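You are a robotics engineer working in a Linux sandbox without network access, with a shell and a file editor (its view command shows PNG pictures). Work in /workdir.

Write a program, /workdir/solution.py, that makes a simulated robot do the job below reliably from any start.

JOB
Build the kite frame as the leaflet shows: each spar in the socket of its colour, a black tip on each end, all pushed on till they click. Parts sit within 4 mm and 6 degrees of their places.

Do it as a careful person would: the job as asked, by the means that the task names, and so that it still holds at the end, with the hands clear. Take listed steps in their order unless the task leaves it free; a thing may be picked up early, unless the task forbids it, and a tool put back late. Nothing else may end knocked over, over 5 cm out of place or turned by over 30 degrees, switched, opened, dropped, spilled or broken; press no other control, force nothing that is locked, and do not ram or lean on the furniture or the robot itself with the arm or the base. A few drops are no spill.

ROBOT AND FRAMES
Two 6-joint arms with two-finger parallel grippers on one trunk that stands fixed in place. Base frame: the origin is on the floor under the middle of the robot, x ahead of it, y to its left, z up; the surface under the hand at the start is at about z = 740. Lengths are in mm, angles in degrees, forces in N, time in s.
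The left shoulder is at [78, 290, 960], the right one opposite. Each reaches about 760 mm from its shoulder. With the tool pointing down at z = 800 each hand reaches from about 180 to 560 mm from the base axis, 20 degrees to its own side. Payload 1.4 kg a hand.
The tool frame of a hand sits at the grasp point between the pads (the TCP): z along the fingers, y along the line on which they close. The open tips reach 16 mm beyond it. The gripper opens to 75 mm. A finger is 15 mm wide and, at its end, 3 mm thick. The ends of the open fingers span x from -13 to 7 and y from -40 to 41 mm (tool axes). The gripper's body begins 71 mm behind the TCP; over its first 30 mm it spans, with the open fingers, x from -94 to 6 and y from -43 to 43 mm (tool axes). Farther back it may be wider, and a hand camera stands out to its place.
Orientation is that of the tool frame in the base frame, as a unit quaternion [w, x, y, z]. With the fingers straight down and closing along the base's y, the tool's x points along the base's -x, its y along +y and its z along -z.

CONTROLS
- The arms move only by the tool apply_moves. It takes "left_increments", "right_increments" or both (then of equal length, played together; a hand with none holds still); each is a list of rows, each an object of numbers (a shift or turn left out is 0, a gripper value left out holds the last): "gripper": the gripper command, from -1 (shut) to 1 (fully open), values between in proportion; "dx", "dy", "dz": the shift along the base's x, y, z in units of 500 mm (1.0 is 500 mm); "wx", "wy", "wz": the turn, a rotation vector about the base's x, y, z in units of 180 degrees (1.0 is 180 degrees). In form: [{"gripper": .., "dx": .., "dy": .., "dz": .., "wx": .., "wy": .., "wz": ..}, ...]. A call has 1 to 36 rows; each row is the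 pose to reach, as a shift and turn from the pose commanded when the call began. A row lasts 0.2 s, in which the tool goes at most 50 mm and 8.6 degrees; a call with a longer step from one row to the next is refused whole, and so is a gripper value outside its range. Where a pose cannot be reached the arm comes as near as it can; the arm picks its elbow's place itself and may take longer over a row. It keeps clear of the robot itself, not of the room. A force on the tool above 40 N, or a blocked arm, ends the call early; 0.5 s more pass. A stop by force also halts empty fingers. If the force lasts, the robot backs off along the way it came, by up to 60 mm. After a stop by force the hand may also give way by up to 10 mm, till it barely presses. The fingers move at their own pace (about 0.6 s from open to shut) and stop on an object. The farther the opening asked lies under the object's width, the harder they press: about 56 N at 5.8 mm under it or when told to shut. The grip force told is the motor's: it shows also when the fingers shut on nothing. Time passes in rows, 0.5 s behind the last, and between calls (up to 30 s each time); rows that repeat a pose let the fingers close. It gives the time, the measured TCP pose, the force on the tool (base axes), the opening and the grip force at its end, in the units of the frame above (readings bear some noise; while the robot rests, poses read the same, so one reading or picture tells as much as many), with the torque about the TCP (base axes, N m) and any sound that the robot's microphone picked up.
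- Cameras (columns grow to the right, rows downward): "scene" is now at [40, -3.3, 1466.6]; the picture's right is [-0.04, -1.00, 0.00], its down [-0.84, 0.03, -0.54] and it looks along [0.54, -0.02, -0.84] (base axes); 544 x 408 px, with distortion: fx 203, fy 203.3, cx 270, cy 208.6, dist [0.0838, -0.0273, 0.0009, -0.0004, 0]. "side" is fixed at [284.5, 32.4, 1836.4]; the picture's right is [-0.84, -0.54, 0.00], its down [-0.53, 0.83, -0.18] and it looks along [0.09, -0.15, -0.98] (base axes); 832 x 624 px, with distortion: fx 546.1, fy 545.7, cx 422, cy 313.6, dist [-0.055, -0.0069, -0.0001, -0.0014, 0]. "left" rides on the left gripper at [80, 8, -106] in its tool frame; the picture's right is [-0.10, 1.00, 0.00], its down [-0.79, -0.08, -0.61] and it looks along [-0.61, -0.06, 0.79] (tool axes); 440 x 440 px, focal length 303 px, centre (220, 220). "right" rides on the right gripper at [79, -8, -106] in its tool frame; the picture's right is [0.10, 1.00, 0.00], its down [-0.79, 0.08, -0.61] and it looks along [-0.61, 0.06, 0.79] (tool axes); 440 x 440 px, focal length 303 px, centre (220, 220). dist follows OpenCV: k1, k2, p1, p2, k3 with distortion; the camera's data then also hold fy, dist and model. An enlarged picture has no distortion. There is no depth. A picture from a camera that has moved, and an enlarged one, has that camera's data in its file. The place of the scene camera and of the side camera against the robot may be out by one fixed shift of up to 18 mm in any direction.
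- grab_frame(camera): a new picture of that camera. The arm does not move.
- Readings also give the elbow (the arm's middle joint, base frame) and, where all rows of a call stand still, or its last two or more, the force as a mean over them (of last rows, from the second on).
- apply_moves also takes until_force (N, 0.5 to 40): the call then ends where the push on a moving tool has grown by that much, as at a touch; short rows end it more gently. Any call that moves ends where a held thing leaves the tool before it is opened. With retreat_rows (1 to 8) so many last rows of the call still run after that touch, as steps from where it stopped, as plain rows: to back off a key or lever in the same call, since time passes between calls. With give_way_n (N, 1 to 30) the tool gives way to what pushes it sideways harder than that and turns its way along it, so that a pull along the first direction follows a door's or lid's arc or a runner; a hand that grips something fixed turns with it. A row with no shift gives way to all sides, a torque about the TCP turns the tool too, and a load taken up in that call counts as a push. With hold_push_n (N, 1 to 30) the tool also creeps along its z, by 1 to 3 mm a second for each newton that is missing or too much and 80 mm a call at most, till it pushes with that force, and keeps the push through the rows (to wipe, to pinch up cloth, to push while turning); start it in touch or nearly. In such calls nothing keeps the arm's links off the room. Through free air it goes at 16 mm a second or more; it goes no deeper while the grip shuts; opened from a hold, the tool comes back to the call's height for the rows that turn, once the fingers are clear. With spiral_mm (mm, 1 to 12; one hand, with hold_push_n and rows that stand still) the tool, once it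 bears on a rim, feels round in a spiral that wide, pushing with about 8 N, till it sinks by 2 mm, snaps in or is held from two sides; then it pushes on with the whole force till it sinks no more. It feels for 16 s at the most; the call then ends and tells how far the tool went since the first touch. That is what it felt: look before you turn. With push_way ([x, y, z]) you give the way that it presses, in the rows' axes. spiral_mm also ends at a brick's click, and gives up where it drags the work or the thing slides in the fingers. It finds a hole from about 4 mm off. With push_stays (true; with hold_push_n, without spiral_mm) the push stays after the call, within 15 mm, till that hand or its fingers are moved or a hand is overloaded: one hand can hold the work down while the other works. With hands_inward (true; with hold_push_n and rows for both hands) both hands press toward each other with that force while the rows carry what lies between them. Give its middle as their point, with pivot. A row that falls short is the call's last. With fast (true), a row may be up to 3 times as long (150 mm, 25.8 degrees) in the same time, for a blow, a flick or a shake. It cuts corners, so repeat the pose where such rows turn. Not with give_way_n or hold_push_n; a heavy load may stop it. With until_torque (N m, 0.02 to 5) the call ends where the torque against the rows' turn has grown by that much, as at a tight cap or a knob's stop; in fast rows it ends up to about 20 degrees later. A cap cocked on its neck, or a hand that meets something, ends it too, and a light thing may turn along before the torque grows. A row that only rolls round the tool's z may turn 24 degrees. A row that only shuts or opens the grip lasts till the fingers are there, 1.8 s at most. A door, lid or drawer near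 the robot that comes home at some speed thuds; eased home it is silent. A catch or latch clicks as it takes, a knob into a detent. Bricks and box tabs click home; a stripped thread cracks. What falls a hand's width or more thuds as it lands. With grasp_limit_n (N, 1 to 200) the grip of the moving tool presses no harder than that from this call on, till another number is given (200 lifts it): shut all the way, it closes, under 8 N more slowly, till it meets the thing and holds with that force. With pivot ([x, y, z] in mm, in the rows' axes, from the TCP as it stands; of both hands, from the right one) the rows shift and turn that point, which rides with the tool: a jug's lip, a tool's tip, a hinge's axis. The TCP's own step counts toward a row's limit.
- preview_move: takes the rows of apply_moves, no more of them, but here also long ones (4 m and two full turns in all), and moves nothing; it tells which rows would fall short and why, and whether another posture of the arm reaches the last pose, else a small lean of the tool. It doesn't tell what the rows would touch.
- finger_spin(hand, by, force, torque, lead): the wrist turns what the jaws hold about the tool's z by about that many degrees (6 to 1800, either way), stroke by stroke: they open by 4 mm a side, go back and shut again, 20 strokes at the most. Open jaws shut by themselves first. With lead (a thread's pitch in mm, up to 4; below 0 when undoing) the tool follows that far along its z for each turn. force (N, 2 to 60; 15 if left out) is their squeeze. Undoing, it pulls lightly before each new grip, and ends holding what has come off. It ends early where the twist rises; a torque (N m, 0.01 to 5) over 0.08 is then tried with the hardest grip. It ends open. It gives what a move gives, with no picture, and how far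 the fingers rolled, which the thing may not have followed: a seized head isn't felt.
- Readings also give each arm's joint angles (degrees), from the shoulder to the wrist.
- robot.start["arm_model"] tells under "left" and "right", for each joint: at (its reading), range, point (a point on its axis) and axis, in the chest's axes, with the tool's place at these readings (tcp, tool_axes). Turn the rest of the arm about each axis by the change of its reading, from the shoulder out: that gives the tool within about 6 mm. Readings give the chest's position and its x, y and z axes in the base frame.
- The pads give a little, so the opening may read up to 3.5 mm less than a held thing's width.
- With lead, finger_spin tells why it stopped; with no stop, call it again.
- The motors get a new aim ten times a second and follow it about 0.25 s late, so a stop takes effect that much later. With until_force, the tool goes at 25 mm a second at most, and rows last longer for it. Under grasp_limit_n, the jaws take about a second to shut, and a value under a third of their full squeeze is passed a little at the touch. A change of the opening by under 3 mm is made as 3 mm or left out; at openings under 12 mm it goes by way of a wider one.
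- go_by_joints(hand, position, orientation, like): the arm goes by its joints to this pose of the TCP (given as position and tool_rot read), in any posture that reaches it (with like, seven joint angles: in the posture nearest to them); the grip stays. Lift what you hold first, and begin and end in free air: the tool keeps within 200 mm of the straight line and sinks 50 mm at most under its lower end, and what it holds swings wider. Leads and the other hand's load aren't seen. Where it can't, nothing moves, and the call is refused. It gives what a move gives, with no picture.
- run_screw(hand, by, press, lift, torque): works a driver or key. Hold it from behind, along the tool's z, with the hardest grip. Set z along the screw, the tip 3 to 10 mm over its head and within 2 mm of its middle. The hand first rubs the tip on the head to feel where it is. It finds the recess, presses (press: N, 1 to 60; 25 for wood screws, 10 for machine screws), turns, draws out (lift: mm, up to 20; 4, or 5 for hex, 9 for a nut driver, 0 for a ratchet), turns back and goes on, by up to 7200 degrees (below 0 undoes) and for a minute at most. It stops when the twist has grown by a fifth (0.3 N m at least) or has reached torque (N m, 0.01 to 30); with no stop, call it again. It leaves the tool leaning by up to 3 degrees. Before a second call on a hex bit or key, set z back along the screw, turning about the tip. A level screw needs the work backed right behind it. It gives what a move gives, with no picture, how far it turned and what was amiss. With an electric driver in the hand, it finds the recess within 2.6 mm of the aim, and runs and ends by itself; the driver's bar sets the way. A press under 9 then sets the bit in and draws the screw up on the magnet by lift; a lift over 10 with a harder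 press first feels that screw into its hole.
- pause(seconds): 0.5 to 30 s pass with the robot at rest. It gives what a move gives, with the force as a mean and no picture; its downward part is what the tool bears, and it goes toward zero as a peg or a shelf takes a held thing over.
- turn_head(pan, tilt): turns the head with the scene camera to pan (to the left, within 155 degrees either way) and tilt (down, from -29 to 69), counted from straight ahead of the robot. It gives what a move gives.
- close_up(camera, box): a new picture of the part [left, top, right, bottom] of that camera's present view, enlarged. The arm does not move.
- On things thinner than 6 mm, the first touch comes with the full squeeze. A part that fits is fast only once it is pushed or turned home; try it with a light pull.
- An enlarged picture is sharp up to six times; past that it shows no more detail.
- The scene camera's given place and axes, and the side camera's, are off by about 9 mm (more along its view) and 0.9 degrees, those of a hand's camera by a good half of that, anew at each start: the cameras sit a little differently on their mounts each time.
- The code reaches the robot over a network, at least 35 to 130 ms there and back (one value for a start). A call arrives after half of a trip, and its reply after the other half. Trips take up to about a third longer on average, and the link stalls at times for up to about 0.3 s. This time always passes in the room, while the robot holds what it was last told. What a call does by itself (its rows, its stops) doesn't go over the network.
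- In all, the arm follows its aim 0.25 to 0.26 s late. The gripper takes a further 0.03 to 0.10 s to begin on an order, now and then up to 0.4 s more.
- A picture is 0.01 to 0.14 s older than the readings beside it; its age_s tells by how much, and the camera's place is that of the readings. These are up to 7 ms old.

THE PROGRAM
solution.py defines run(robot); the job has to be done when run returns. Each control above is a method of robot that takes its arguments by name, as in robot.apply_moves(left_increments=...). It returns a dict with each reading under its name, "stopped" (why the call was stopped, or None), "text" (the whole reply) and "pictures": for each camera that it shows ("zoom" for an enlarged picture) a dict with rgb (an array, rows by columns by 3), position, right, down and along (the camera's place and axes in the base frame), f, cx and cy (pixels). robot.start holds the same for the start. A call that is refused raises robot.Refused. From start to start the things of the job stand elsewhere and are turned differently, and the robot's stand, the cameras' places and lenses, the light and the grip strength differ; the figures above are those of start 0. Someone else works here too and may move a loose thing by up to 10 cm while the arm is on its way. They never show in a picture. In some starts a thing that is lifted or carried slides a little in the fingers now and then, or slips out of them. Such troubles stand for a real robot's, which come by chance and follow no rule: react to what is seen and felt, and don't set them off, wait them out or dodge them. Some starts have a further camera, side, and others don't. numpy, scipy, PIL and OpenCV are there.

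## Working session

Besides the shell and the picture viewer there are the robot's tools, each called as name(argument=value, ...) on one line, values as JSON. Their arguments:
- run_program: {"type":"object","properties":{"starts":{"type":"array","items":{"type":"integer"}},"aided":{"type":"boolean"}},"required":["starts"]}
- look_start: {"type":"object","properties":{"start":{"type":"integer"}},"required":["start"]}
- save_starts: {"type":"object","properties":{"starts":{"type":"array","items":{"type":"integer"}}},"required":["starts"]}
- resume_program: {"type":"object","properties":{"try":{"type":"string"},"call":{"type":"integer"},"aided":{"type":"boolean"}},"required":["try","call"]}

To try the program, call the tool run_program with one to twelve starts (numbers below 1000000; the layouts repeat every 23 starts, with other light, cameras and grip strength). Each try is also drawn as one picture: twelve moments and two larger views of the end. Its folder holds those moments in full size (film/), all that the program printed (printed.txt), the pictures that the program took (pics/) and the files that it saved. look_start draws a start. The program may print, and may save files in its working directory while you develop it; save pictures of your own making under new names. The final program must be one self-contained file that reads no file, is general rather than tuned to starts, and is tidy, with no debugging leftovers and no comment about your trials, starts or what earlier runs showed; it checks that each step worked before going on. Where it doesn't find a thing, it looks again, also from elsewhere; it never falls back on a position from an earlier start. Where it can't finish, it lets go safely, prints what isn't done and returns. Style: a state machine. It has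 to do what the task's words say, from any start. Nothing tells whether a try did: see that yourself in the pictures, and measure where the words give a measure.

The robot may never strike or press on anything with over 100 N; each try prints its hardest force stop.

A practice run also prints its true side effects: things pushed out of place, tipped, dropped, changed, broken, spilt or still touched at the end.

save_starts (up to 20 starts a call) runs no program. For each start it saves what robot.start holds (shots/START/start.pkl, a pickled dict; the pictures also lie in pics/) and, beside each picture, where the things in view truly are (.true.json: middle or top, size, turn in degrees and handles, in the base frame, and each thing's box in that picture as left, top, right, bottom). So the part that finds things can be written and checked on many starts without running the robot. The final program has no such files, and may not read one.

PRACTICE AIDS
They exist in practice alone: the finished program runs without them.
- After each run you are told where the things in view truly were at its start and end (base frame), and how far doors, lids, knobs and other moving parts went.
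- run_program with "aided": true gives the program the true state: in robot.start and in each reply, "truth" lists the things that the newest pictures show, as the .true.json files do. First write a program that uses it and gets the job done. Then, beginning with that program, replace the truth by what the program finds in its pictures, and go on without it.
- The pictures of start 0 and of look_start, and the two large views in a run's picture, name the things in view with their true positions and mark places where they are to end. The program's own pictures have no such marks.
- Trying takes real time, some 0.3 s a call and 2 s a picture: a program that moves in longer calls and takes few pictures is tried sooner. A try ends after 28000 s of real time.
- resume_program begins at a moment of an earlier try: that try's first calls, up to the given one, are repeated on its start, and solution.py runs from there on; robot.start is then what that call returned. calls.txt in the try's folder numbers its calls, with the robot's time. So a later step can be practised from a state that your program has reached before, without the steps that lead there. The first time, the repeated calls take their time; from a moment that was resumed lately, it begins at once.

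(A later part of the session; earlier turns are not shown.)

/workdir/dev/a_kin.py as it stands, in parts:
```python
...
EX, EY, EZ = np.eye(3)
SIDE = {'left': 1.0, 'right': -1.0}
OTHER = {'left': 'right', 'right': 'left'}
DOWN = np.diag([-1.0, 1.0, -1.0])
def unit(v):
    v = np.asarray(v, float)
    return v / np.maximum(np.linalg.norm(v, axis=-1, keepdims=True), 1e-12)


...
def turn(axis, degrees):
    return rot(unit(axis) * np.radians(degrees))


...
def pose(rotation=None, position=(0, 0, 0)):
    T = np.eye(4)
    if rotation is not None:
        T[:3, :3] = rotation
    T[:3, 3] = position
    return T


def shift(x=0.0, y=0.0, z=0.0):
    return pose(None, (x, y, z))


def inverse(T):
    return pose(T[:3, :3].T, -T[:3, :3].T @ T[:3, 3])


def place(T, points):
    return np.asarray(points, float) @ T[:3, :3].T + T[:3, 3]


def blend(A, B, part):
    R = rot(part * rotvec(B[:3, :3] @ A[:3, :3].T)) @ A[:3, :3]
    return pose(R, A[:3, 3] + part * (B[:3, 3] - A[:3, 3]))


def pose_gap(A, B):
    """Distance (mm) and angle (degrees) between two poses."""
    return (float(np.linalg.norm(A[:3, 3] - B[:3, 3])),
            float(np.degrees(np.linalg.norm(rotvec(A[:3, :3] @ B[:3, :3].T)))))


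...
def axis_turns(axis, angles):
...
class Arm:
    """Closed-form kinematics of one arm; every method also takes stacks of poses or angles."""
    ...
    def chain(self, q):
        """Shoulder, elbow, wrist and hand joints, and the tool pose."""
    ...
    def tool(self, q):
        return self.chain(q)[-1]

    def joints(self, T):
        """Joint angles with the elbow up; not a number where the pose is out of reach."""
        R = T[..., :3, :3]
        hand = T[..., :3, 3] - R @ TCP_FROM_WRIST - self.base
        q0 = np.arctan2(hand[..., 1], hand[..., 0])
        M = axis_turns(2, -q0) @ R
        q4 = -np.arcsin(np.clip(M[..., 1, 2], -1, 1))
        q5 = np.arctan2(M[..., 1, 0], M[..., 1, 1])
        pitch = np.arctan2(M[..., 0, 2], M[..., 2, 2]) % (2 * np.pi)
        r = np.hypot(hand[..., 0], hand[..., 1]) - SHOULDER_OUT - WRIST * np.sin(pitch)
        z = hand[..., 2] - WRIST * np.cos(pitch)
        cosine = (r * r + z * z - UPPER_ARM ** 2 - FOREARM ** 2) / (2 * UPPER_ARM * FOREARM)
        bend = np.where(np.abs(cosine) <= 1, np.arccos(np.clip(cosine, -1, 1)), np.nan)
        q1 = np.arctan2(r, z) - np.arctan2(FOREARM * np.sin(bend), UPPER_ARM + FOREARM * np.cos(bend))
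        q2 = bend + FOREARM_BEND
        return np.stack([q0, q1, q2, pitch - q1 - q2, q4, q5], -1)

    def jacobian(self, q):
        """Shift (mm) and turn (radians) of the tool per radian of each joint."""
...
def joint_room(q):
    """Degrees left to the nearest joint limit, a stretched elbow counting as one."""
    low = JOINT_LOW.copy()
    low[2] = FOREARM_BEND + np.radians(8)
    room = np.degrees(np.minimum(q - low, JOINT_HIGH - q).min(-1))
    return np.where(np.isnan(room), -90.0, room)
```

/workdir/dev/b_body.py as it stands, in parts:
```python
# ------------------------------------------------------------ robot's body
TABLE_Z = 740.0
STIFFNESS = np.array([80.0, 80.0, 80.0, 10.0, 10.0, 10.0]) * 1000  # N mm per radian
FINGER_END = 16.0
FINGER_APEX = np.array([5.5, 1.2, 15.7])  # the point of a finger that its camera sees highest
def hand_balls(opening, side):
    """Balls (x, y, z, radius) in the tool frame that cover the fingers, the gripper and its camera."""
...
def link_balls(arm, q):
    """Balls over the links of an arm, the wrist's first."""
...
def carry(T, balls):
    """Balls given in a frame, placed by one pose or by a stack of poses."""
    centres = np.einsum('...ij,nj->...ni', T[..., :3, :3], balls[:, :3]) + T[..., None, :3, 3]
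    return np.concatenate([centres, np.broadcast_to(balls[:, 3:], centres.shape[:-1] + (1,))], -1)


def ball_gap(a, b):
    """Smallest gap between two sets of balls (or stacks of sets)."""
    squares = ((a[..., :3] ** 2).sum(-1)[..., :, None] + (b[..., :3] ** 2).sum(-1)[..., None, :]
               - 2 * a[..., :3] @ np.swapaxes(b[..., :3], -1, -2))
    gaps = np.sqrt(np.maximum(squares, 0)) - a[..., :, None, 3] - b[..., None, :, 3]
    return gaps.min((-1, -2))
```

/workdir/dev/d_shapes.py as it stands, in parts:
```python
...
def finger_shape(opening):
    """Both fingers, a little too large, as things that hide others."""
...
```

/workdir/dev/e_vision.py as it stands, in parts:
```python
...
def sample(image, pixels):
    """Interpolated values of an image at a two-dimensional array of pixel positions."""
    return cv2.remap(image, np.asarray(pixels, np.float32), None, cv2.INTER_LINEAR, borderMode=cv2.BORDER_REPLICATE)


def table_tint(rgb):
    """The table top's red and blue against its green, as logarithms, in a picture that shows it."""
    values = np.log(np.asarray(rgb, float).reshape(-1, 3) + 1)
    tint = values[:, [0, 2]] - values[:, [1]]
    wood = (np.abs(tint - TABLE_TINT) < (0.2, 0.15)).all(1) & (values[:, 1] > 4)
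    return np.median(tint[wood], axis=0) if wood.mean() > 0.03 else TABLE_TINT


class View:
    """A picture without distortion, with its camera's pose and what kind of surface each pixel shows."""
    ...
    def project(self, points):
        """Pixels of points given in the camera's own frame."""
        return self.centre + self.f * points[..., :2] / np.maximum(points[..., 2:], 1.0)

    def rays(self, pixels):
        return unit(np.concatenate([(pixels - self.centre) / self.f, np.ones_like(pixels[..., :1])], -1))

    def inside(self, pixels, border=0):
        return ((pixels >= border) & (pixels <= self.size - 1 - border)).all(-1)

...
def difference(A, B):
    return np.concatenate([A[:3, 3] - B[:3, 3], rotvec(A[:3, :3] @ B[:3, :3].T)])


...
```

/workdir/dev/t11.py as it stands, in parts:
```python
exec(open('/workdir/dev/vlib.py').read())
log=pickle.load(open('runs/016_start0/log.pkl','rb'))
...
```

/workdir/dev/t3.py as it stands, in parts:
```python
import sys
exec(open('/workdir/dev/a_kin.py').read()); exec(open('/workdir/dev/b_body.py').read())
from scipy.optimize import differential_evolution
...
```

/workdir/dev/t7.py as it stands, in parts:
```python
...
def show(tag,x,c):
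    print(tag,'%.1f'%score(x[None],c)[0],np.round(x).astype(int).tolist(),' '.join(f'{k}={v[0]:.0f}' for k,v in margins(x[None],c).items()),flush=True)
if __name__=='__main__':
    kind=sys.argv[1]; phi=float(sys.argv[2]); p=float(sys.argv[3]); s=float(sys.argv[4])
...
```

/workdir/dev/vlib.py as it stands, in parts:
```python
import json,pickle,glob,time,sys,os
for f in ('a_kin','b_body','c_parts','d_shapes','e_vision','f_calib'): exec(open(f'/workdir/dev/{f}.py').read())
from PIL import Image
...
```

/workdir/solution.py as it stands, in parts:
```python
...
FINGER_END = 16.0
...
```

View /workdir/pics/m.png

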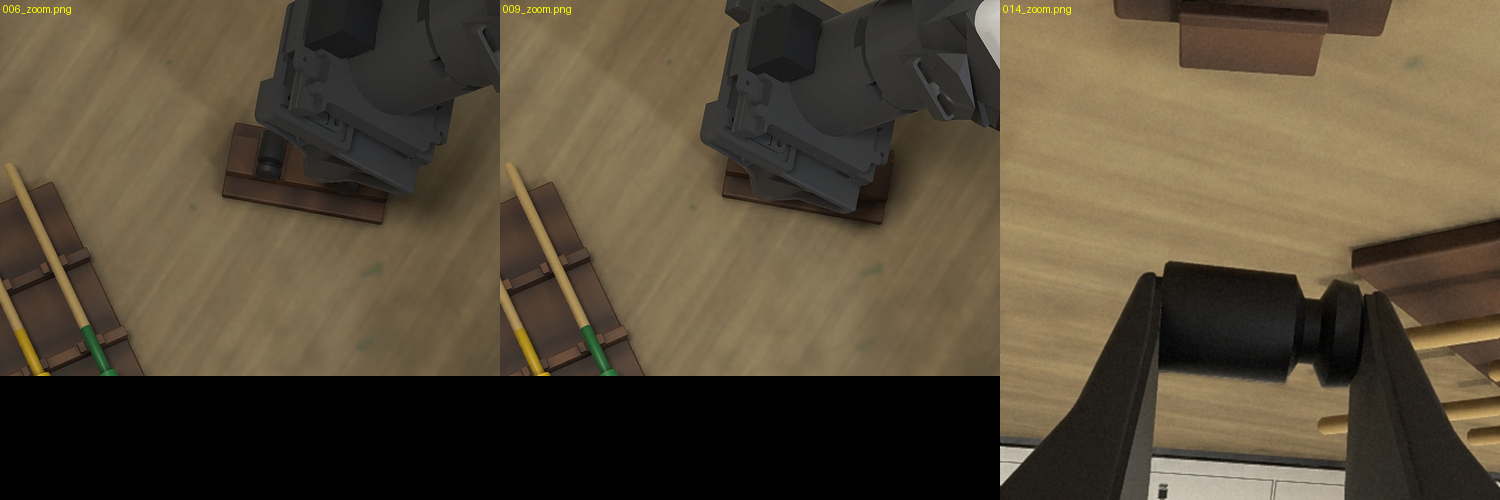

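```bash
cd /workdir; cat > dev/c_parts.py <<'E'

# ------------------------------------------------------------------- parts
# A spar's origin is its plug's end, a tip's its mouth; x runs from there along the part.
# The cross's origin is where the sockets' axes meet, with x through the blue socket and z through the fin.
SPAR_LENGTH = {'blue': 241.0, 'yellow': 116.0, 'green': 161.0, 'red': 161.0}
SOCKET_YAW = {'blue': 0.0, 'red': 90.0, 'yellow': 180.0, 'green': 270.0}
SOCKET_MOUTH, PLUG_LENGTH, TIP_DEPTH = 32.0, 16.0, 16.0
LEAFLET = [('spar', colour) for colour in SPAR_LENGTH] + [('tip', colour) for colour in SPAR_LENGTH]

Sort = collections.namedtuple('Sort', 'middle radius lying')
SORTS = {'cross': Sort(np.array([0.0, 0, 4]), 36.0, 10.0),
         'spar': Sort(np.array([27.0, 0, 0]), 32.0, 4.8),
         'tip': Sort(np.array([13.0, 0, 0]), 16.0, 7.0)}


def seat_in_frame(sort, colour):
    """Where a part meets the frame: a socket's mouth or a spar's free end, with x pointing outward."""
    return pose(turn(EZ, SOCKET_YAW[colour])) @ shift(SOCKET_MOUTH + (sort == 'tip') * (SPAR_LENGTH[colour] - PLUG_LENGTH))


def ball_row(start, end, radius, spacing):
    count = int(np.ceil(np.linalg.norm(np.subtract(end, start)) / spacing)) + 1
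    return np.column_stack([np.linspace(start, end, count), np.full(count, float(radius))])


def frame_balls(fitted):
    balls = [[[0, 0, 5, 18]]]
    for colour in SOCKET_YAW:
        end = seat_in_frame('tip', colour)[:3, 3]
        balls.append([[*(23 * unit(end)), 10]])
        if ('spar', colour) in fitted:
            balls.append(ball_row(40 * unit(end), end - 4 * unit(end), 6, 18))
        if ('tip', colour) in fitted:
            balls.append([[*(end + 2 * unit(end)), 10]])
    return np.vstack(balls)


class Part:
    """A spar (named by its colour), a tip, or the cross with all that is fitted to it."""

    def __init__(self, name, spot):
        self.name, self.sort = name, name if name in SORTS else 'spar'
        self.T = pose(None, spot - SORTS[self.sort].middle)
        self.known = False  # a hand's camera has seen how it is turned
        self.laid = False  # a hand has put it on the bare table
        self.fitted = []

    @property
    def spot(self):
        return place(self.T, SORTS[self.sort].middle)

    def balls(self):
        if self.sort == 'cross':
            return frame_balls(self.fitted)
        if self.sort == 'tip':
            return np.array([[7.0, 0, 0, 9], [19, 0, 0, 9]])
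        return ball_row([4, 0, 0], [SPAR_LENGTH[self.name] - 4, 0, 0], 6, 18)
E
cat > dev/f_find.py <<'E'


# ---------------------------------------------------- finding things on the table
LYING_Z = TABLE_Z + 15
Blob = collections.namedtuple('Blob', 'spot thickness length')


def hidden(eye, points, balls):
    """Which points the balls hide from an eye."""
    ways = unit(points - eye)
    towards = balls[:, :3] - eye
    along = np.maximum(ways @ towards.T, 0)
    return ((towards ** 2).sum(1) - along ** 2 < balls[:, 3] ** 2).any(-1)


def blobs(view, kind, covers):
    """Patches of one kind of surface that lie on the table or on a rest, with their sizes in mm."""
    mask = (view.kind(kind) > 0.5).astype(np.uint8)
    mask = cv2.morphologyEx(mask, cv2.MORPH_CLOSE, np.ones((3, 3), np.uint8))
    count, labels, stats, centres = cv2.connectedComponentsWithStats(mask)
    inward = cv2.distanceTransform(mask, cv2.DIST_L2, 5)
    ground = np.maximum(view.kind('wood'), view.kind('brown'))
    eye, found = view.T[:3, 3], []
    for label in np.flatnonzero(stats[1:, cv2.CC_STAT_AREA] > 25) + 1:
        ray = view.rays(centres[label])
        way = view.T[:3, :3] @ ray
        distance = (LYING_Z - eye[2]) / min(way[2], -1e-3)
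        spot, mm = eye + distance * way, distance * ray[2] / view.f
        if not (100 < spot[0] < 830 and abs(spot[1]) < 640) or hidden(eye, spot, covers):
            continue
        patch = labels == label
        outward = cv2.distanceTransform((~patch).astype(np.uint8), cv2.DIST_L2, 3) * mm
        ring = (outward > 7) & (outward < 16)
        if ring.any() and ground[ring].mean() > 0.4:
            length = max(cv2.minAreaRect(np.argwhere(patch).astype(np.float32))[1]) * mm
            found.append(Blob(spot, (2 * inward[patch].max() - 1) * mm, length))
    return found


def sightings(view, covers):
    """Names and places of all that looks like a part in a view."""
    found, sockets = [], []
    for colour in SPAR_LENGTH:
        for blob in blobs(view, colour, covers):
            if 11.5 < blob.thickness < 24:
                sockets.append((colour, blob.spot))
            elif 4.5 < blob.thickness <= 11.5 and 24 < blob.length < 75:
                found.append((colour, blob.spot))
    for _, spot in sockets:
        near = {colour: other for colour, other in sockets if np.linalg.norm(other - spot) < 70}
        if len(near) > 1:
            found.append(('cross', np.mean(list(near.values()), axis=0)))
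    return found + [('tip', blob.spot) for blob in blobs(view, 'black', covers)
                    if 6.5 < blob.thickness < 18 and 11 < blob.length < 36]


class TableMap:
    """Where the table top is bare, as the cameras have last seen it."""
    CELL, CORNER = 5.0, np.array([100.0, -650.0])

    def __init__(self):
        cells = np.stack(np.meshgrid(np.arange(140), np.arange(261), indexing='ij'), -1)
        self.points = np.dstack([self.CORNER + self.CELL * cells, np.full(cells.shape[:2], TABLE_Z + 6)])
        self.layers = collections.defaultdict(lambda: np.zeros((2,) + cells.shape[:2], bool))

    def update(self, camera, view, covers):
        pixels = view.project(place(inverse(view.T), self.points))
        seen = view.inside(pixels) & ~hidden(view.T[:3, 3], self.points, covers)
        for layer, kind in zip(self.layers[camera], ('wood', 'brown')):
            layer[seen] = sample(view.kind(kind), pixels)[seen] > 0.5

    def distances(self, balls):
        """For each cell the distance to the nearest rest, table edge or one of the balls."""
        wood, brown = np.any(list(self.layers.values()), axis=0).astype(np.uint8)
        brown = cv2.morphologyEx(cv2.morphologyEx(brown, cv2.MORPH_CLOSE, np.ones((3, 3))), cv2.MORPH_OPEN, np.ones((3, 3)))
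        bare = cv2.morphologyEx(wood, cv2.MORPH_CLOSE, np.ones((7, 7))) * (1 - brown)
        bare[[0, -1]] = bare[:, [0, -1]] = 0
        for ball in balls:
            bare[np.linalg.norm(self.points[..., :2] - ball[:2], axis=-1) < ball[3] + 3] = 0
        return (cv2.distanceTransform(bare, cv2.DIST_L2, 5) - cv2.distanceTransform(1 - bare, cv2.DIST_L2, 5)) * self.CELL

    def room(self, distances, balls):
        """The least room around those of the balls (or stacks of them) that are low enough to meet things."""
        cells = np.round((balls[..., :2] - self.CORNER) / self.CELL).astype(int).clip(0, np.array(distances.shape) - 1)
        room = distances[cells[..., 0], cells[..., 1]] - balls[..., 3]
        return np.where(balls[..., 2] - balls[..., 3] < CLUTTER_Z, room, np.inf).min(-1)
E
cat > dev/g_motion.py <<'E'


# ------------------------------------------------------------ planning moves
LEVERS = np.array([450.0, 450.0, 400.0, 250.0, 220.0, 150.0])  # mm of travel per radian of each joint
FRONT_X, SIDE_Y = 700.0, 605.0
POSTS = np.array([[60.0, 300, 70], [60, -300, 70], [0, 0, 55]])  # x, y and radius of the robot's columns


class Hand:
    """One arm: what it reads, what it was last told, and what it carries."""

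    def __init__(self, name, start):
        joints = np.array(start['arm_model'][name]['point'])
        self.name, self.arm = name, Arm(np.add(start['chest position'], [*joints[0, :2], joints[1, 2]]))
        self.read(start)
        self.mount = inverse(self.T) @ View(start['pictures'][name], TABLE_TINT).T
        self.camera_error = np.zeros(3)
        self.aim, self.lead, self.opening = self.q, np.zeros(6), self.width
        self.load, self.load_pose = None, None

    def read(self, reply):
        w, x, y, z = reply[self.name + '_tool_rot']
        self.T = pose(Rotation.from_quat([x, y, z, w]).as_matrix(), reply[self.name + '_position'])
        self.q = self.arm.joints(self.T, nearest=True)
        self.width = reply[self.name + '_gripper_width']

    def body(self):
        load = None if self.load is None else carry(self.load_pose, self.load.balls())
        return Body(self, max(self.width, self.opening), load)

    def fingers(self):
        return finger_shape(self.width), self.T

    def push(self, force, point):
        """How far the joints' aims must lead for the tool to push with that force at that point."""
        twist = np.cross(point - self.T[:3, 3], force)
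        return self.arm.jacobian(self.q).T @ np.concatenate([force, twist]) / STIFFNESS


class Body:
    """An arm with its hand and load, covered by balls that allow for the error of the readings."""

    def __init__(self, hand, opening, load=None):
        self.arm = hand.arm
        self.balls = hand_balls(opening, SIDE[hand.name])
        self.far = len(self.balls) - 1  # the camera and the load can meet the hand's own arm
        if load is not None:
            self.balls = np.vstack([self.balls, load])
        self.balls[:, 3] += 0.07 * np.linalg.norm(self.balls[:, :3], axis=1)

    def at(self, q):
        """The balls of hand and load, those of the links, and the line that the robot itself keeps clear."""
        _, elbow, wrist, hand, T = self.arm.chain(q)
        line = np.stack([elbow, (elbow + wrist) / 2, (elbow + 3 * wrist) / 4, wrist, hand], -2)
        return carry(T, self.balls), link_balls(self.arm, q), np.concatenate([line, 0 * line[..., :1]], -1)

    def margins(self, q, other):
        """What is left to the clutter, the leaflet, the walls, the robot and the joints' limits; `other` is from at()."""
        room, q = joint_room(q), np.nan_to_num(q)
        own, links, line = self.at(q)
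        x, y, z, r = np.moveaxis(np.concatenate([own, links[..., :10, :]], -2), -1, 0)
        posts = np.linalg.norm(own[..., None, :2] - POSTS[:, :2], axis=-1) - POSTS[:, 2] - own[..., 3:]
        return np.stack([(z - r).min(-1) - CLUTTER_Z, FRONT_X - (x + r).max(-1), SIDE_Y - (np.abs(y) + r).max(-1),
                         (x - r).min(-1) + 120, posts.min((-1, -2)),
                         ball_gap(own[..., self.far:, :], links[..., 5:, :]),
                         ball_gap(np.concatenate([own, links], -2), np.concatenate(other[:2], -2)) - 8,
                         ball_gap(line, other[2]) - 170, 4 * (room - 3)], -1)


def plan_path(body, start, goal, other, random):
    """Joint waypoints from start to goal that keep their margins, or None; grows a tree from each end."""
    least = np.minimum(body.margins(np.array([start, goal]), other).min(0), 0) - 2

    def length(a, b):
        return np.linalg.norm((a - b) * LEVERS, axis=-1)

    def advance(a, b):
        """How far the straight way from a to b is clear, from 0 to 1."""
        parts = np.linspace(0, 1, int(length(a, b) / 14) + 2)
        clear = (body.margins(a + parts[:, None] * (b - a), other) >= least).all(1)
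        return 1.0 if clear.all() else parts[max(clear.argmin() - 2, 0)]

    def grow(tree, target):
        nearest = int(length(np.array([q for q, _ in tree]), target).argmin())
        part = advance(tree[nearest][0], target)
        if part > 0:
            tree.append((tree[nearest][0] + part * (target - tree[nearest][0]), nearest))
        return part

    def branch(tree):
        nodes, index = [], len(tree) - 1
        while index is not None:
            q, index = tree[index]
            nodes.append(q)
        return nodes

    if advance(start, goal) == 1:
        return [goal]
    trees = [[(start, None)], [(goal, None)]]
    for attempt in range(700):
        first, second = trees[attempt % 2], trees[1 - attempt % 2]
        target = start + random.random() * (goal - start) + random.normal(size=6) * min(60 + attempt, 300) / LEVERS
        if grow(first, target) > 0 and grow(second, first[-1][0]) == 1:
            break
    else:
        return None
    path = branch(trees[0])[::-1] + branch(trees[1])[1:]
    for _ in range(25):
        i, j = sorted(random.integers(len(path) - 1, size=2))
        a, b = (path[k] + random.random() * (path[k + 1] - path[k]) for k in (i, j))
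        if i < j and advance(a, b) == 1:
            path[i + 1:j + 1] = [a, b]
    return path[1:]


def joint_rows(arm, start, waypoints, stride):
    """Waypoints with so many points between them that no row goes farther than `stride` mm or 8 degrees."""
    rows = []
    for a, b in zip([start] + list(waypoints), waypoints):
        poses = arm.tool(np.linspace(a, b, 9))
        distance, angle = np.max([pose_gap(A, B) for A, B in zip(poses, poses[1:])], axis=0) * 8
        rows += list(np.linspace(a, b, int(max(distance / stride, angle / 8)) + 2)[1:])
    return rows


# ------------------------------------------------------------ driving the robot
DEAD_BAND = np.radians([0.25, 0.8, -1.0, 0.5, 0.4, 0.5])
WOBBLE = (3, -2.6, 2.2, -1.9, 1.6, -1.3, 1, -0.7, 0.4, 0)  # a dying shake that works the friction out of the joints
SHIVER = (2, -1.7, 1.4, -1.1, 0.8, -0.5, 0)


class Trouble(Exception):
    """A step has not worked."""


class Rig:
    """The robot: moves in joint space, and pictures as views."""

    def __init__(self, robot):
        self.robot, self.random = robot, np.random.default_rng(1)
        self.hands = {name: Hand(name, robot.start) for name in SIDE}
        self.tints = {name: table_tint(picture['rgb']) for name, picture in robot.start['pictures'].items()}
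        self.fixed = {name: View(picture, self.tints[name]) for name, picture in robot.start['pictures'].items()
                      if name not in SIDE}

    def other(self, hand):
        return self.hands[OTHER[hand.name]]

    def play(self, paths):
        """Plays rows of joint angles for one or both hands; gives the robot's replies as one text."""
        text, count = '', max(len(rows) for rows in paths.values())
        for first in range(0, count, 36):
            increments = {}
            for hand, rows in paths.items():
                rows = [rows[min(i, len(rows) - 1)] for i in range(first, min(first + 36, count))]
                told = hand.arm.tool(hand.aim)
                increments[hand.name + '_increments'] = [
                    dict(zip(('dx', 'dy', 'dz', 'wx', 'wy', 'wz'), (difference(T, told) / np.repeat([500, np.pi], 3)).tolist()),
                         gripper=hand.opening / 37.5 - 1) for T in hand.arm.tool(np.array(rows))]
                hand.aim = rows[-1]
            reply = self.robot.apply_moves(**increments)
            text += reply['text']
            for hand in self.hands.values():
                hand.read(reply)
            if reply['stopped'] or 'out of reach' in reply['text']:
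                for hand in paths:
                    hand.aim, hand.lead = hand.q, np.zeros(6)
                raise Trouble(f"a move was cut short: {reply['stopped'] or 'out of reach'}")
            if any(hand.load and hand.width < 2 for hand in self.hands.values()):
                raise Trouble('a part has slipped from the fingers')
        return text

    def follow(self, hand, waypoints, stride, shake, learn):
        """Goes through joint waypoints and shakes in at the last; `learn` is how much of the miss to make up for."""
        rows = joint_rows(hand.arm, hand.aim, [q + hand.lead for q in waypoints], stride)
        self.play({hand: rows + joint_rows(hand.arm, rows[-1], [rows[-1] + size * DEAD_BAND for size in shake], 48)})
        hand.lead = hand.lead + learn * (waypoints[-1] - hand.q)

    def slide(self, hand, *poses, stride=20, shake=(), learn=0.0):
        """Moves the tool in straight lines through the poses."""
        waypoints = []
        for A, B in zip((hand.arm.tool(hand.aim - hand.lead),) + poses, poses):
            count = int(max(np.divide(pose_gap(A, B), (stride, 6)))) + 1
            waypoints += [hand.arm.joints(blend(A, B, (i + 1) / count)) for i in range(count)]
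        if joint_room(np.array(waypoints[-1:])).min() < -4 or np.isnan(waypoints).any():
            raise Trouble('a pose is out of reach')
        self.follow(hand, waypoints, 1.2 * stride, shake, learn)

    def travel(self, hand, T, settle=False):
        """Takes the tool through free air to a pose."""
        goal, other = hand.arm.joints(T), self.other(hand)
        path = None
        if joint_room(goal) > 0:
            path = plan_path(hand.body(), hand.aim - hand.lead, goal, other.body().at(other.q), self.random)
        if path is None:
            raise Trouble('there is no clear way')
        self.follow(hand, path, 40, WOBBLE if settle else (), 0.8 * settle)

    def grip(self, hand, opening):
        hand.opening = opening
        self.play({hand: [hand.aim] * 2})

    def covers(self, margin):
        """Balls over both arms and their loads."""
        balls = np.vstack([balls for hand in self.hands.values() for balls in hand.body().at(hand.q)[:2]])
        return balls + [0, 0, 0, margin]

    def close_up(self, camera, box):
        picture = self.robot.close_up(camera=camera, box=[int(edge) for edge in box])['pictures']['zoom']
        hand = self.hands.get(camera)
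        return View(picture, self.tints[camera], hand.T[:3, :3] @ hand.camera_error if hand else (0, 0, 0))

    def look(self, hand, balls=None):
        """A picture of a hand's camera, enlarged as far as it still shows the balls."""
        if balls is None:
            picture = self.robot.grab_frame(camera=hand.name)['pictures'][hand.name]
            return View(picture, self.tints[hand.name], hand.T[:3, :3] @ hand.camera_error)
        whole = View(self.robot.start['pictures'][hand.name], TABLE_TINT)
        points = place(inverse(hand.T @ shift(*hand.camera_error) @ hand.mount), balls[:, :3])
        pixels, reach = whole.project(points), whole.f * balls[:, 3:] / np.maximum(points[:, 2:], 30)
        low, high = (pixels - reach).min(0).clip(0, whole.size), (pixels + reach).max(0).clip(0, whole.size)
        side = int(np.clip((high - low).max(), 100, whole.size.min()))
        corner = np.round((low + high - side) / 2).clip(0, whole.size - side)
        return self.close_up(hand.name, [*corner, *(corner + side)])
E
python3 - <<'E'
s=open('/workdir/dev/a_kin.py').read()
s=s.replace('''    def joints(self, T):
        """Joint angles with the elbow up; not a number where the pose is out of reach."""''','''    def joints(self, T, nearest=False):
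        """Joint angles with the elbow up; unless the nearest will do, not a number out of reach."""''')
s=s.replace("bend = np.where(np.abs(cosine) <= 1, np.arccos","bend = np.where((np.abs(cosine) <= 1) | nearest, np.arccos")
open('/workdir/dev/a_kin.py','w').write(s)
s=open('/workdir/dev/b_body.py').read()
s=s.replace("TABLE_Z = 740.0\n","TABLE_Z = 740.0\nCLUTTER_Z = TABLE_Z + 40  # nothing that lies on the table stands higher\n")
open('/workdir/dev/b_body.py','w').write(s)
E
grep -h -o "out of reach[^\\]*" runs/*/printed.txt | head -3 | cut -c1-400; cat summ.py | head -20
```

```text
out of reach, approached as far as the arm can: row 1 (row 1: the arm would meet the other arm; short by 3.0 mm and 0.0 degrees)']
out of reach, approached as far as the arm can: row 1 (row 1: the arm would meet the other arm; short by 5.0 mm and 0.0 degrees)']
out of reach, approached as far as the arm can: row 1 (row 1: the arm would meet the other arm; short by 5.0 mm and 0.0 degrees)']
import pickle, json, glob
for s in range(23):
    d=pickle.load(open(f'shots/{s}/start.pkl','rb'))
    print('---',s,[c for c in ('scene','side','left','right') if c in d.get('pictures',d)], d['left_position'],d['right_position'],d.get('head pan, tilt'),d.get('chest position'))
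    th={}
    for f in glob.glob(f'shots/{s}/pics/*.true.json'):
        for t in json.load(open(f))['things']:
            th[(t['name'],tuple(t['centre']))]=t
    for k in sorted(th):
        t=th[k]; print('   ',t['name'],t['centre'],t['size'],t['yaw'],t['tilt'],t['foot_top_z'])
```

```bash
cd /workdir; cat > dev/h_plans.py <<'E'


# ------------------------------------------------------- grasps and postures
Grasp = collections.namedtuple('Grasp', 'T opening width press')


def grasp_at(point, yaw, pitch, below, opening, width, press=0.0):
    """A grasp at a point of a part, the fingers ending `below` mm under it; a pitch below 0 reaches farther."""
    sine, cosine = np.sin(np.radians(pitch)), np.cos(np.radians(pitch))
    depth = FINGER_END - (below - max(-5 * sine, 6 * sine)) / cosine
    return Grasp(pose(turn(EZ, yaw) @ DOWN @ turn(EY, pitch), point) @ shift(-2, 0, -depth), opening, width, press)


# The grasps for fitting. Plug and mouth point to the camera's side, and the fingers are pressed onto
# the table or the hub, so that the depth of the grasp is known.
WORKING = {'cross': grasp_at([0, 0, 18], 0, 0, 8, 26, 7.0, 3),
           'spar': grasp_at([40, 0, 0], 0, 15, 4.8, 24, 4.8, 4),
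           'tip': grasp_at([12, 0, 0], 0, 10, 7, 30, 12.8, 4)}


def fetching_grasps(sort):
    """The grasps that take a part from its rest, each with its cost."""
    for pitch in (10, 0, -10, -20, -28, -35, -42):
        cost = abs(pitch) / 3
        if sort == 'cross':
            yield from ((cost, grasp_at([0, 0, 18], yaw, pitch, 8, 26, 7.0, 1)) for yaw in (0, 180))
        elif sort == 'spar':
            yield from ((cost + yaw / 9, grasp_at([62, 0, 0], yaw, pitch, 7.5, 24, 4.8)) for yaw in (0, 180))
        else:
            yield from ((cost, grasp_at([13, 0, 0], yaw, pitch, 5.5, 42, 25.0)) for yaw in (90, 270))
            yield from ((cost + 15, grasp_at([10, 0, 0], yaw, pitch, 3.5, 26, 12.8)) for yaw in (0, 180))


def approach(sort, T, grasp):
    """The tool's poses for a far look, a near look and the grasp itself; T may be a stack."""
    far = grasp.T.copy()
    far[:3, 3] = SORTS[sort].middle - far[:3, :3] @ [5, 0, 100]
    return T @ far, T @ grasp.T @ shift(z=-22), shift(z=-grasp.press) @ T @ grasp.T


def way_out(body, T):
    """From a tool pose at the table: straight up until clear of all clutter, then back from the leaflet."""
    x, _, z, r = carry(T, body.balls).T
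    up = shift(z=max(40.0, CLUTTER_Z + 6 - (z - r).min())) @ T
    return up, shift(x=min(0.0, FRONT_X - (x + r).max())) @ up


def spare(body, tools, other):
    """For stacks of tool poses at the table: the degrees left in the joints, or -90 where the arm does not fit."""
    q = body.arm.joints(tools)
    camera = carry(tools, body.balls[body.far:body.far + 1])[..., 0, :]
    fits = (body.margins(q, other)[..., 2:].min(-1) >= 0) & (camera[..., 2] - camera[..., 3] > TABLE_Z)
    return np.where(fits, joint_room(q), -90.0)


def pick_spare(hand, part, grasp, other):
    tools = approach(part.sort, part.T, grasp)
    body = Body(hand, grasp.opening)
    return spare(body, np.array(tools + way_out(body, tools[2])), other).min()


def plan_lay(table, distances, part, uses):
    """The best bare spot for a part: its score and pose, or None. A use is (hand, grasp, the other arm)."""
    x, y, yaw = np.meshgrid(np.arange(200, 640, 20), np.arange(-480, 481, 20), np.radians(np.arange(0, 360, 15)))
    poses = np.tile(shift(z=TABLE_Z + SORTS[part.sort].lying), (x.size, 1, 1))
    poses[:, :3, :3], poses[:, 0, 3], poses[:, 1, 3] = axis_turns(2, yaw.ravel()), x.ravel(), y.ravel()
    score = np.zeros(len(poses))
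    for hand, grasp, _ in uses:
        joints = np.min([joint_room(hand.arm.joints(T)) for T in approach(part.sort, poses, grasp)[::2]], axis=0)
        poses, score = poses[joints > 7], (score + np.minimum(joints, 25))[joints > 7]
    room = table.room(distances, carry(poses, part.balls()))
    for hand, grasp, _ in uses:
        room = np.minimum(room, table.room(distances, carry(poses @ grasp.T, Body(hand, grasp.opening).balls)) + 5)
    score += np.minimum(room, 45) + 0.2 * np.minimum(room, 80)
    for batch in np.array_split(np.argsort(-score)[:3000], 30):
        good = room[batch] > -12
        for hand, grasp, other in uses:
            body = Body(hand, grasp.opening, carry(inverse(grasp.T), part.balls()))
            far, _, tool = approach(part.sort, poses[batch], grasp)
            good &= (spare(body, tool, other) > 7) & (spare(body, shift(z=70) @ tool, other) > 5)
            good &= spare(Body(hand, grasp.opening), far, other) > 5
        if good.any():
            return score[batch[good.argmax()]], poses[batch[good.argmax()]]
    return None


def viewpoint(hand, spot, distance, other):
    """A tool pose from which the hand's camera sees a spot, as steeply as the reach allows, or None."""
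    azimuth = np.degrees(np.arctan2(*(spot - hand.arm.base)[1::-1]))
    for pitch, yaw in itertools.product(range(10, -51, -10), (0, 40, -40, 80, -80)):
        R = turn(EZ, azimuth + yaw) @ DOWN @ turn(EY, pitch)
        T = pose(R, spot - R @ [0, 0, distance])
        q = hand.arm.joints(T)
        if joint_room(q) > 8 and Body(hand, 75).margins(q, other).min() >= 0:
            return T
    return None


# Postures in which the two arms, the frame and the part keep clear of each other, for the left hand holding
# the frame: the hub's place, the yaw, pitch and roll of the seat, and the right hand's roll about the seat.
POSTURES = {('spar', 'blue'): (320, 299, 843, -24, -8, -10, 89),
            ('spar', 'yellow'): (553, 281, 867, -98, -9, 21, 69),
            ('spar', 'green'): (353, 229, 830, -28, -3, 0, 56),
            ('spar', 'red'): (347, 132, 828, -30, -3, 0, 66),
            ('tip', 'blue'): (327, 247, 839, -40, -2, 1, 50),
            ('tip', 'yellow'): (444, 281, 911, -87, -17, 14, 72),
            ('tip', 'green'): (358, 228, 840, -36, -2, 2, 45),
            ('tip', 'red'): (365, -39, 884, -31, -15, -20, 68)}
FRAME_PARK = pose(turn(EZ, 45), (330, 365, 845))


def posture(sort, colour):
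    """The frame's pose for a step, and that of the part when it just meets its seat."""
    *hub, yaw, pitch, roll, part_roll = POSTURES[sort, colour]
    frame = pose(turn(EZ, yaw) @ turn(EY, pitch) @ turn(EX, roll) @ turn(EZ, -SOCKET_YAW[colour]), hub)
    return frame, frame @ seat_in_frame(sort, colour) @ pose(turn(EX, part_roll))


def parking(hand):
    """Where a hand waits, out of the other's way and the cameras'."""
    if hand.load is not None and hand.load.sort == 'cross':
        return FRAME_PARK @ WORKING['cross'].T
    side = SIDE[hand.name]
    return pose(turn(EZ, 25 * side) @ DOWN, (250, 420 * side, 960))
E
cat > dev/t12.py <<'E'
# offline posture optimiser on the production models
exec(open('/workdir/dev/vlib.py').read())
st=pickle.load(open('shots/3/start.pkl','rb')); HL,HR=Hand('left',st),Hand('right',st)
def ffq(arm,q,F,P):
    sh,el,wr,ha,T=arm.chain(q)
    ac=np.stack([-np.sin(q[:,0]),np.cos(q[:,0]),0*q[:,0]],-1)
    fi=(axis_turns(2,q[:,0])@axis_turns(1,q[:,1]+q[:,2]+q[:,3]))[...,0]
    ax=np.stack([0*ac+EZ,ac,ac,ac,fi,T[:,:3,2]],1); pt=np.stack([0*ac+arm.base,sh,el,wr,ha,ha],1)
    return (ax*np.cross(P[:,None]-pt,F[:,None])).sum(-1)/STIFFNESS
def raygap(c,P,balls):
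    d=P-c; L=np.linalg.norm(d,axis=-1,keepdims=True); u=d/L
    v=balls[...,:3]-c[:,None]; t=np.clip((v*u[:,None]).sum(-1),25,L-12)
    return (np.linalg.norm(v-t[...,None]*u[:,None],axis=-1)-balls[...,3]).min(1)
FMAX=float(os.environ.get('FMAX',27))
def margins(x,step):
    sort,col=step; N=len(x); r=np.radians(x[:,3:])
    F=np.tile(np.eye(4),(N,1,1)); F[:,:3,:3]=axis_turns(2,r[:,0])@axis_turns(1,r[:,1])@axis_turns(0,r[:,2])@turn(EZ,-SOCKET_YAW[col]); F[:,:3,3]=x[:,:3]
    Ro=np.tile(np.eye(4),(N,1,1)); Ro[:,:3,:3]=axis_turns(0,r[:,3]); S=F@seat_in_frame(sort,col); P=S@Ro; u=S[:,:3,0]; M=S[:,:3,3]
    fitted=LEAFLET[:LEAFLET.index(step)]; H=WORKING['cross'].T; G=WORKING[sort].T
    part=Part(col if sort=='spar' else 'tip',np.zeros(3))
    BH=Body(HL,7,carry(inverse(H),frame_balls(fitted))); BI=Body(HR,13,carry(inverse(G),part.balls())); BO=Body(HR,30)
    home=P@shift(-16)@G; look=(home if sort=='spar' else P@shift(8)@G)@shift(z=-55); out=P@shift(12)@G
    TI=[home,out,look,out@shift(z=-55),home@shift(z=-55)]
    qH=HL.arm.joints(F@H); qI=[HR.arm.joints(T) for T in TI]; m={}
    qHf=qH+ffq(HL.arm,qH,FMAX*u,M); qIf=qI[0]+ffq(HR.arm,qI[0],-FMAX*u,M)
    m['jH']=joint_room(qH)-4; m['jI']=np.min([joint_room(q) for q in qI],0)-8; m['jF']=np.minimum(joint_room(qHf)+3,joint_room(qIf))
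    qH,qHf,qIf=[np.nan_to_num(q) for q in (qH,qHf,qIf)]; qI=[np.nan_to_num(q) for q in qI]
    hb=carry(F@H,hand_balls(8,1)); fb=carry(F,frame_balls(fitted)); oH,lH,kH=BH.at(qH); Hall=np.concatenate([hb,lH],1)
    ib=hand_balls(26,-1); body=ib[np.r_[4:9,13:len(ib)]]; g=[];gf=[];room=[]
    for T,q in zip(TI,qI):
        o,l,k=BI.at(q); pb=carry(T@inverse(G),part.balls()[1:]); g.append(ball_gap(np.concatenate([carry(T,ib),l,pb],1),Hall))
        gf.append(ball_gap(np.concatenate([carry(T,body),l],1),fb))
        mm=BI.margins(q,BH.at(qH)); room.append(mm[:,:6].min(1))
    m['look']=BI.margins(qI[2],BH.at(qH))[:,6]+18
    m['hands']=np.min(g,0)*.8; m['frame']=np.min(gf,0)
    room.append(BH.margins(qH,BI.at(qI[0]))[:,:6].min(1)); m['room']=np.min(room,0)*.7+10
    m['wrist']=(np.minimum(ball_gap(kH,BI.at(qI[0])[2])-25,ball_gap(BH.at(qHf)[2],BI.at(qIf)[2]))-155)*.5
    cI=(P@shift(6)@G@np.array([80,-8,-106,1.]))[:,:3]; cL=(look@np.array([80,-8,-106,1.]))[:,:3]
    m['see']=np.minimum(raygap(cI,M-6*u,hb),raygap(cL,M-8*u,hb))*1.5+5
    m['_ffmm']=np.maximum(np.linalg.norm(HL.arm.tool(qHf)[:,:3,3]-(F@H)[:,:3,3],axis=1),np.linalg.norm(HR.arm.tool(qIf)[:,:3,3]-home[:,:3,3],axis=1))
    m['_down']=np.degrees(np.arccos(-unit(M-cI)[:,2]))
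    return m
def score(x,step):
    m=margins(x,step); v=np.nan_to_num(np.array([a for k,a in m.items() if k[0]!='_']),nan=-100)
    return -4*np.log(np.exp(-np.clip(v,-300,40)/4).sum(0))-.03*(x[:,2]-800)-.03*(abs(x[:,4])+abs(x[:,5]))-.01*m['_ffmm']-.02*m['_down']
LO=np.array([250,-200,790,-180,-45,-70,-110.]); HI=np.array([620,380,950,180,45,70,110.])
def solve(step,seed=0,n=100,it=60):
    r=np.random.default_rng(seed); X=r.uniform(LO,HI,(1000,7)); X[:60]=np.clip(np.array(POSTURES[step])+r.normal(size=(60,7))*[40,40,20,12,8,8,12],LO,HI)
    S=score(X,step); k=np.argsort(-S)[:n]; X,S=X[k],S[k]
    for i in range(it):
        a,b,d=(X[r.integers(0,n,n)] for _ in range(3)); best=X[np.argsort(-S)[r.integers(0,max(3,n//5),n)]]
        Y=X+.6*(best-X)+.6*(b-d); Y=np.where(r.random((n,7))<.9,Y,X); Y=np.clip(Y,LO,HI); T=score(Y,step)
        w=T>S; X[w]=Y[w]; S[w]=T[w]
    return X[S.argmax()]
def show(step,x): print(step,'%.1f'%score(x[None],step)[0],tuple(np.round(x).astype(int).tolist()),' '.join(f'{k}={v[0]:.0f}' for k,v in margins(x[None],step).items()),flush=True)
if __name__=='__main__':
  for step in LEAFLET:
    show(step,solve(step))
E
sed -i "s/'e_vision','f_calib')/'e_vision','f_calib','f_find','g_motion','h_plans')/" dev/vlib.py; time python3 dev/t12.py
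```

```text
('spar', 'blue') 16.1 (253, 100, 844, -26, 0, -49, 90) jH=36 jI=40 jF=36 look=34 hands=22 frame=49 room=34 wrist=45 see=41 _ffmm=149 _down=45
('spar', 'yellow') 14.8 (559, 293, 894, -96, -12, 23, 67) jH=36 jI=29 jF=37 look=36 hands=24 frame=49 room=36 wrist=48 see=38 _ffmm=179 _down=94
('spar', 'green') 13.9 (301, 312, 828, -22, -2, 1, 53) jH=40 jI=31 jF=39 look=38 hands=19 frame=49 room=31 wrist=34 see=31 _ffmm=202 _down=58
('spar', 'red') 10.7 (287, 134, 830, -27, -2, -4, 67) jH=40 jI=34 jF=29 look=30 hands=19 frame=24 room=28 wrist=20 see=33 _ffmm=235 _down=66
('tip', 'blue') 23.4 (250, 134, 838, -47, -1, 0, 42) jH=36 jI=40 jF=40 look=38 hands=72 frame=31 room=38 wrist=40 see=202 _ffmm=231 _down=49
('tip', 'yellow') 16.8 (479, 295, 921, -87, -18, 16, 71) jH=30 jI=31 jF=36 look=46 hands=65 frame=31 room=34 wrist=72 see=178 _ffmm=176 _down=96
('tip', 'green') 23.3 (332, 206, 845, -34, -2, 1, 44) jH=36 jI=39 jF=40 look=43 hands=72 frame=31 room=38 wrist=40 see=192 _ffmm=218 _down=51
('tip', 'red') 22.0 (253, 72, 876, -35, -10, -15, 64) jH=40 jI=40 jF=40 look=43 hands=49 frame=31 room=40 wrist=40 see=166 _ffmm=240 _down=59
real	0m59.119s
user	0m56.906s
sys	0m2.190s
```

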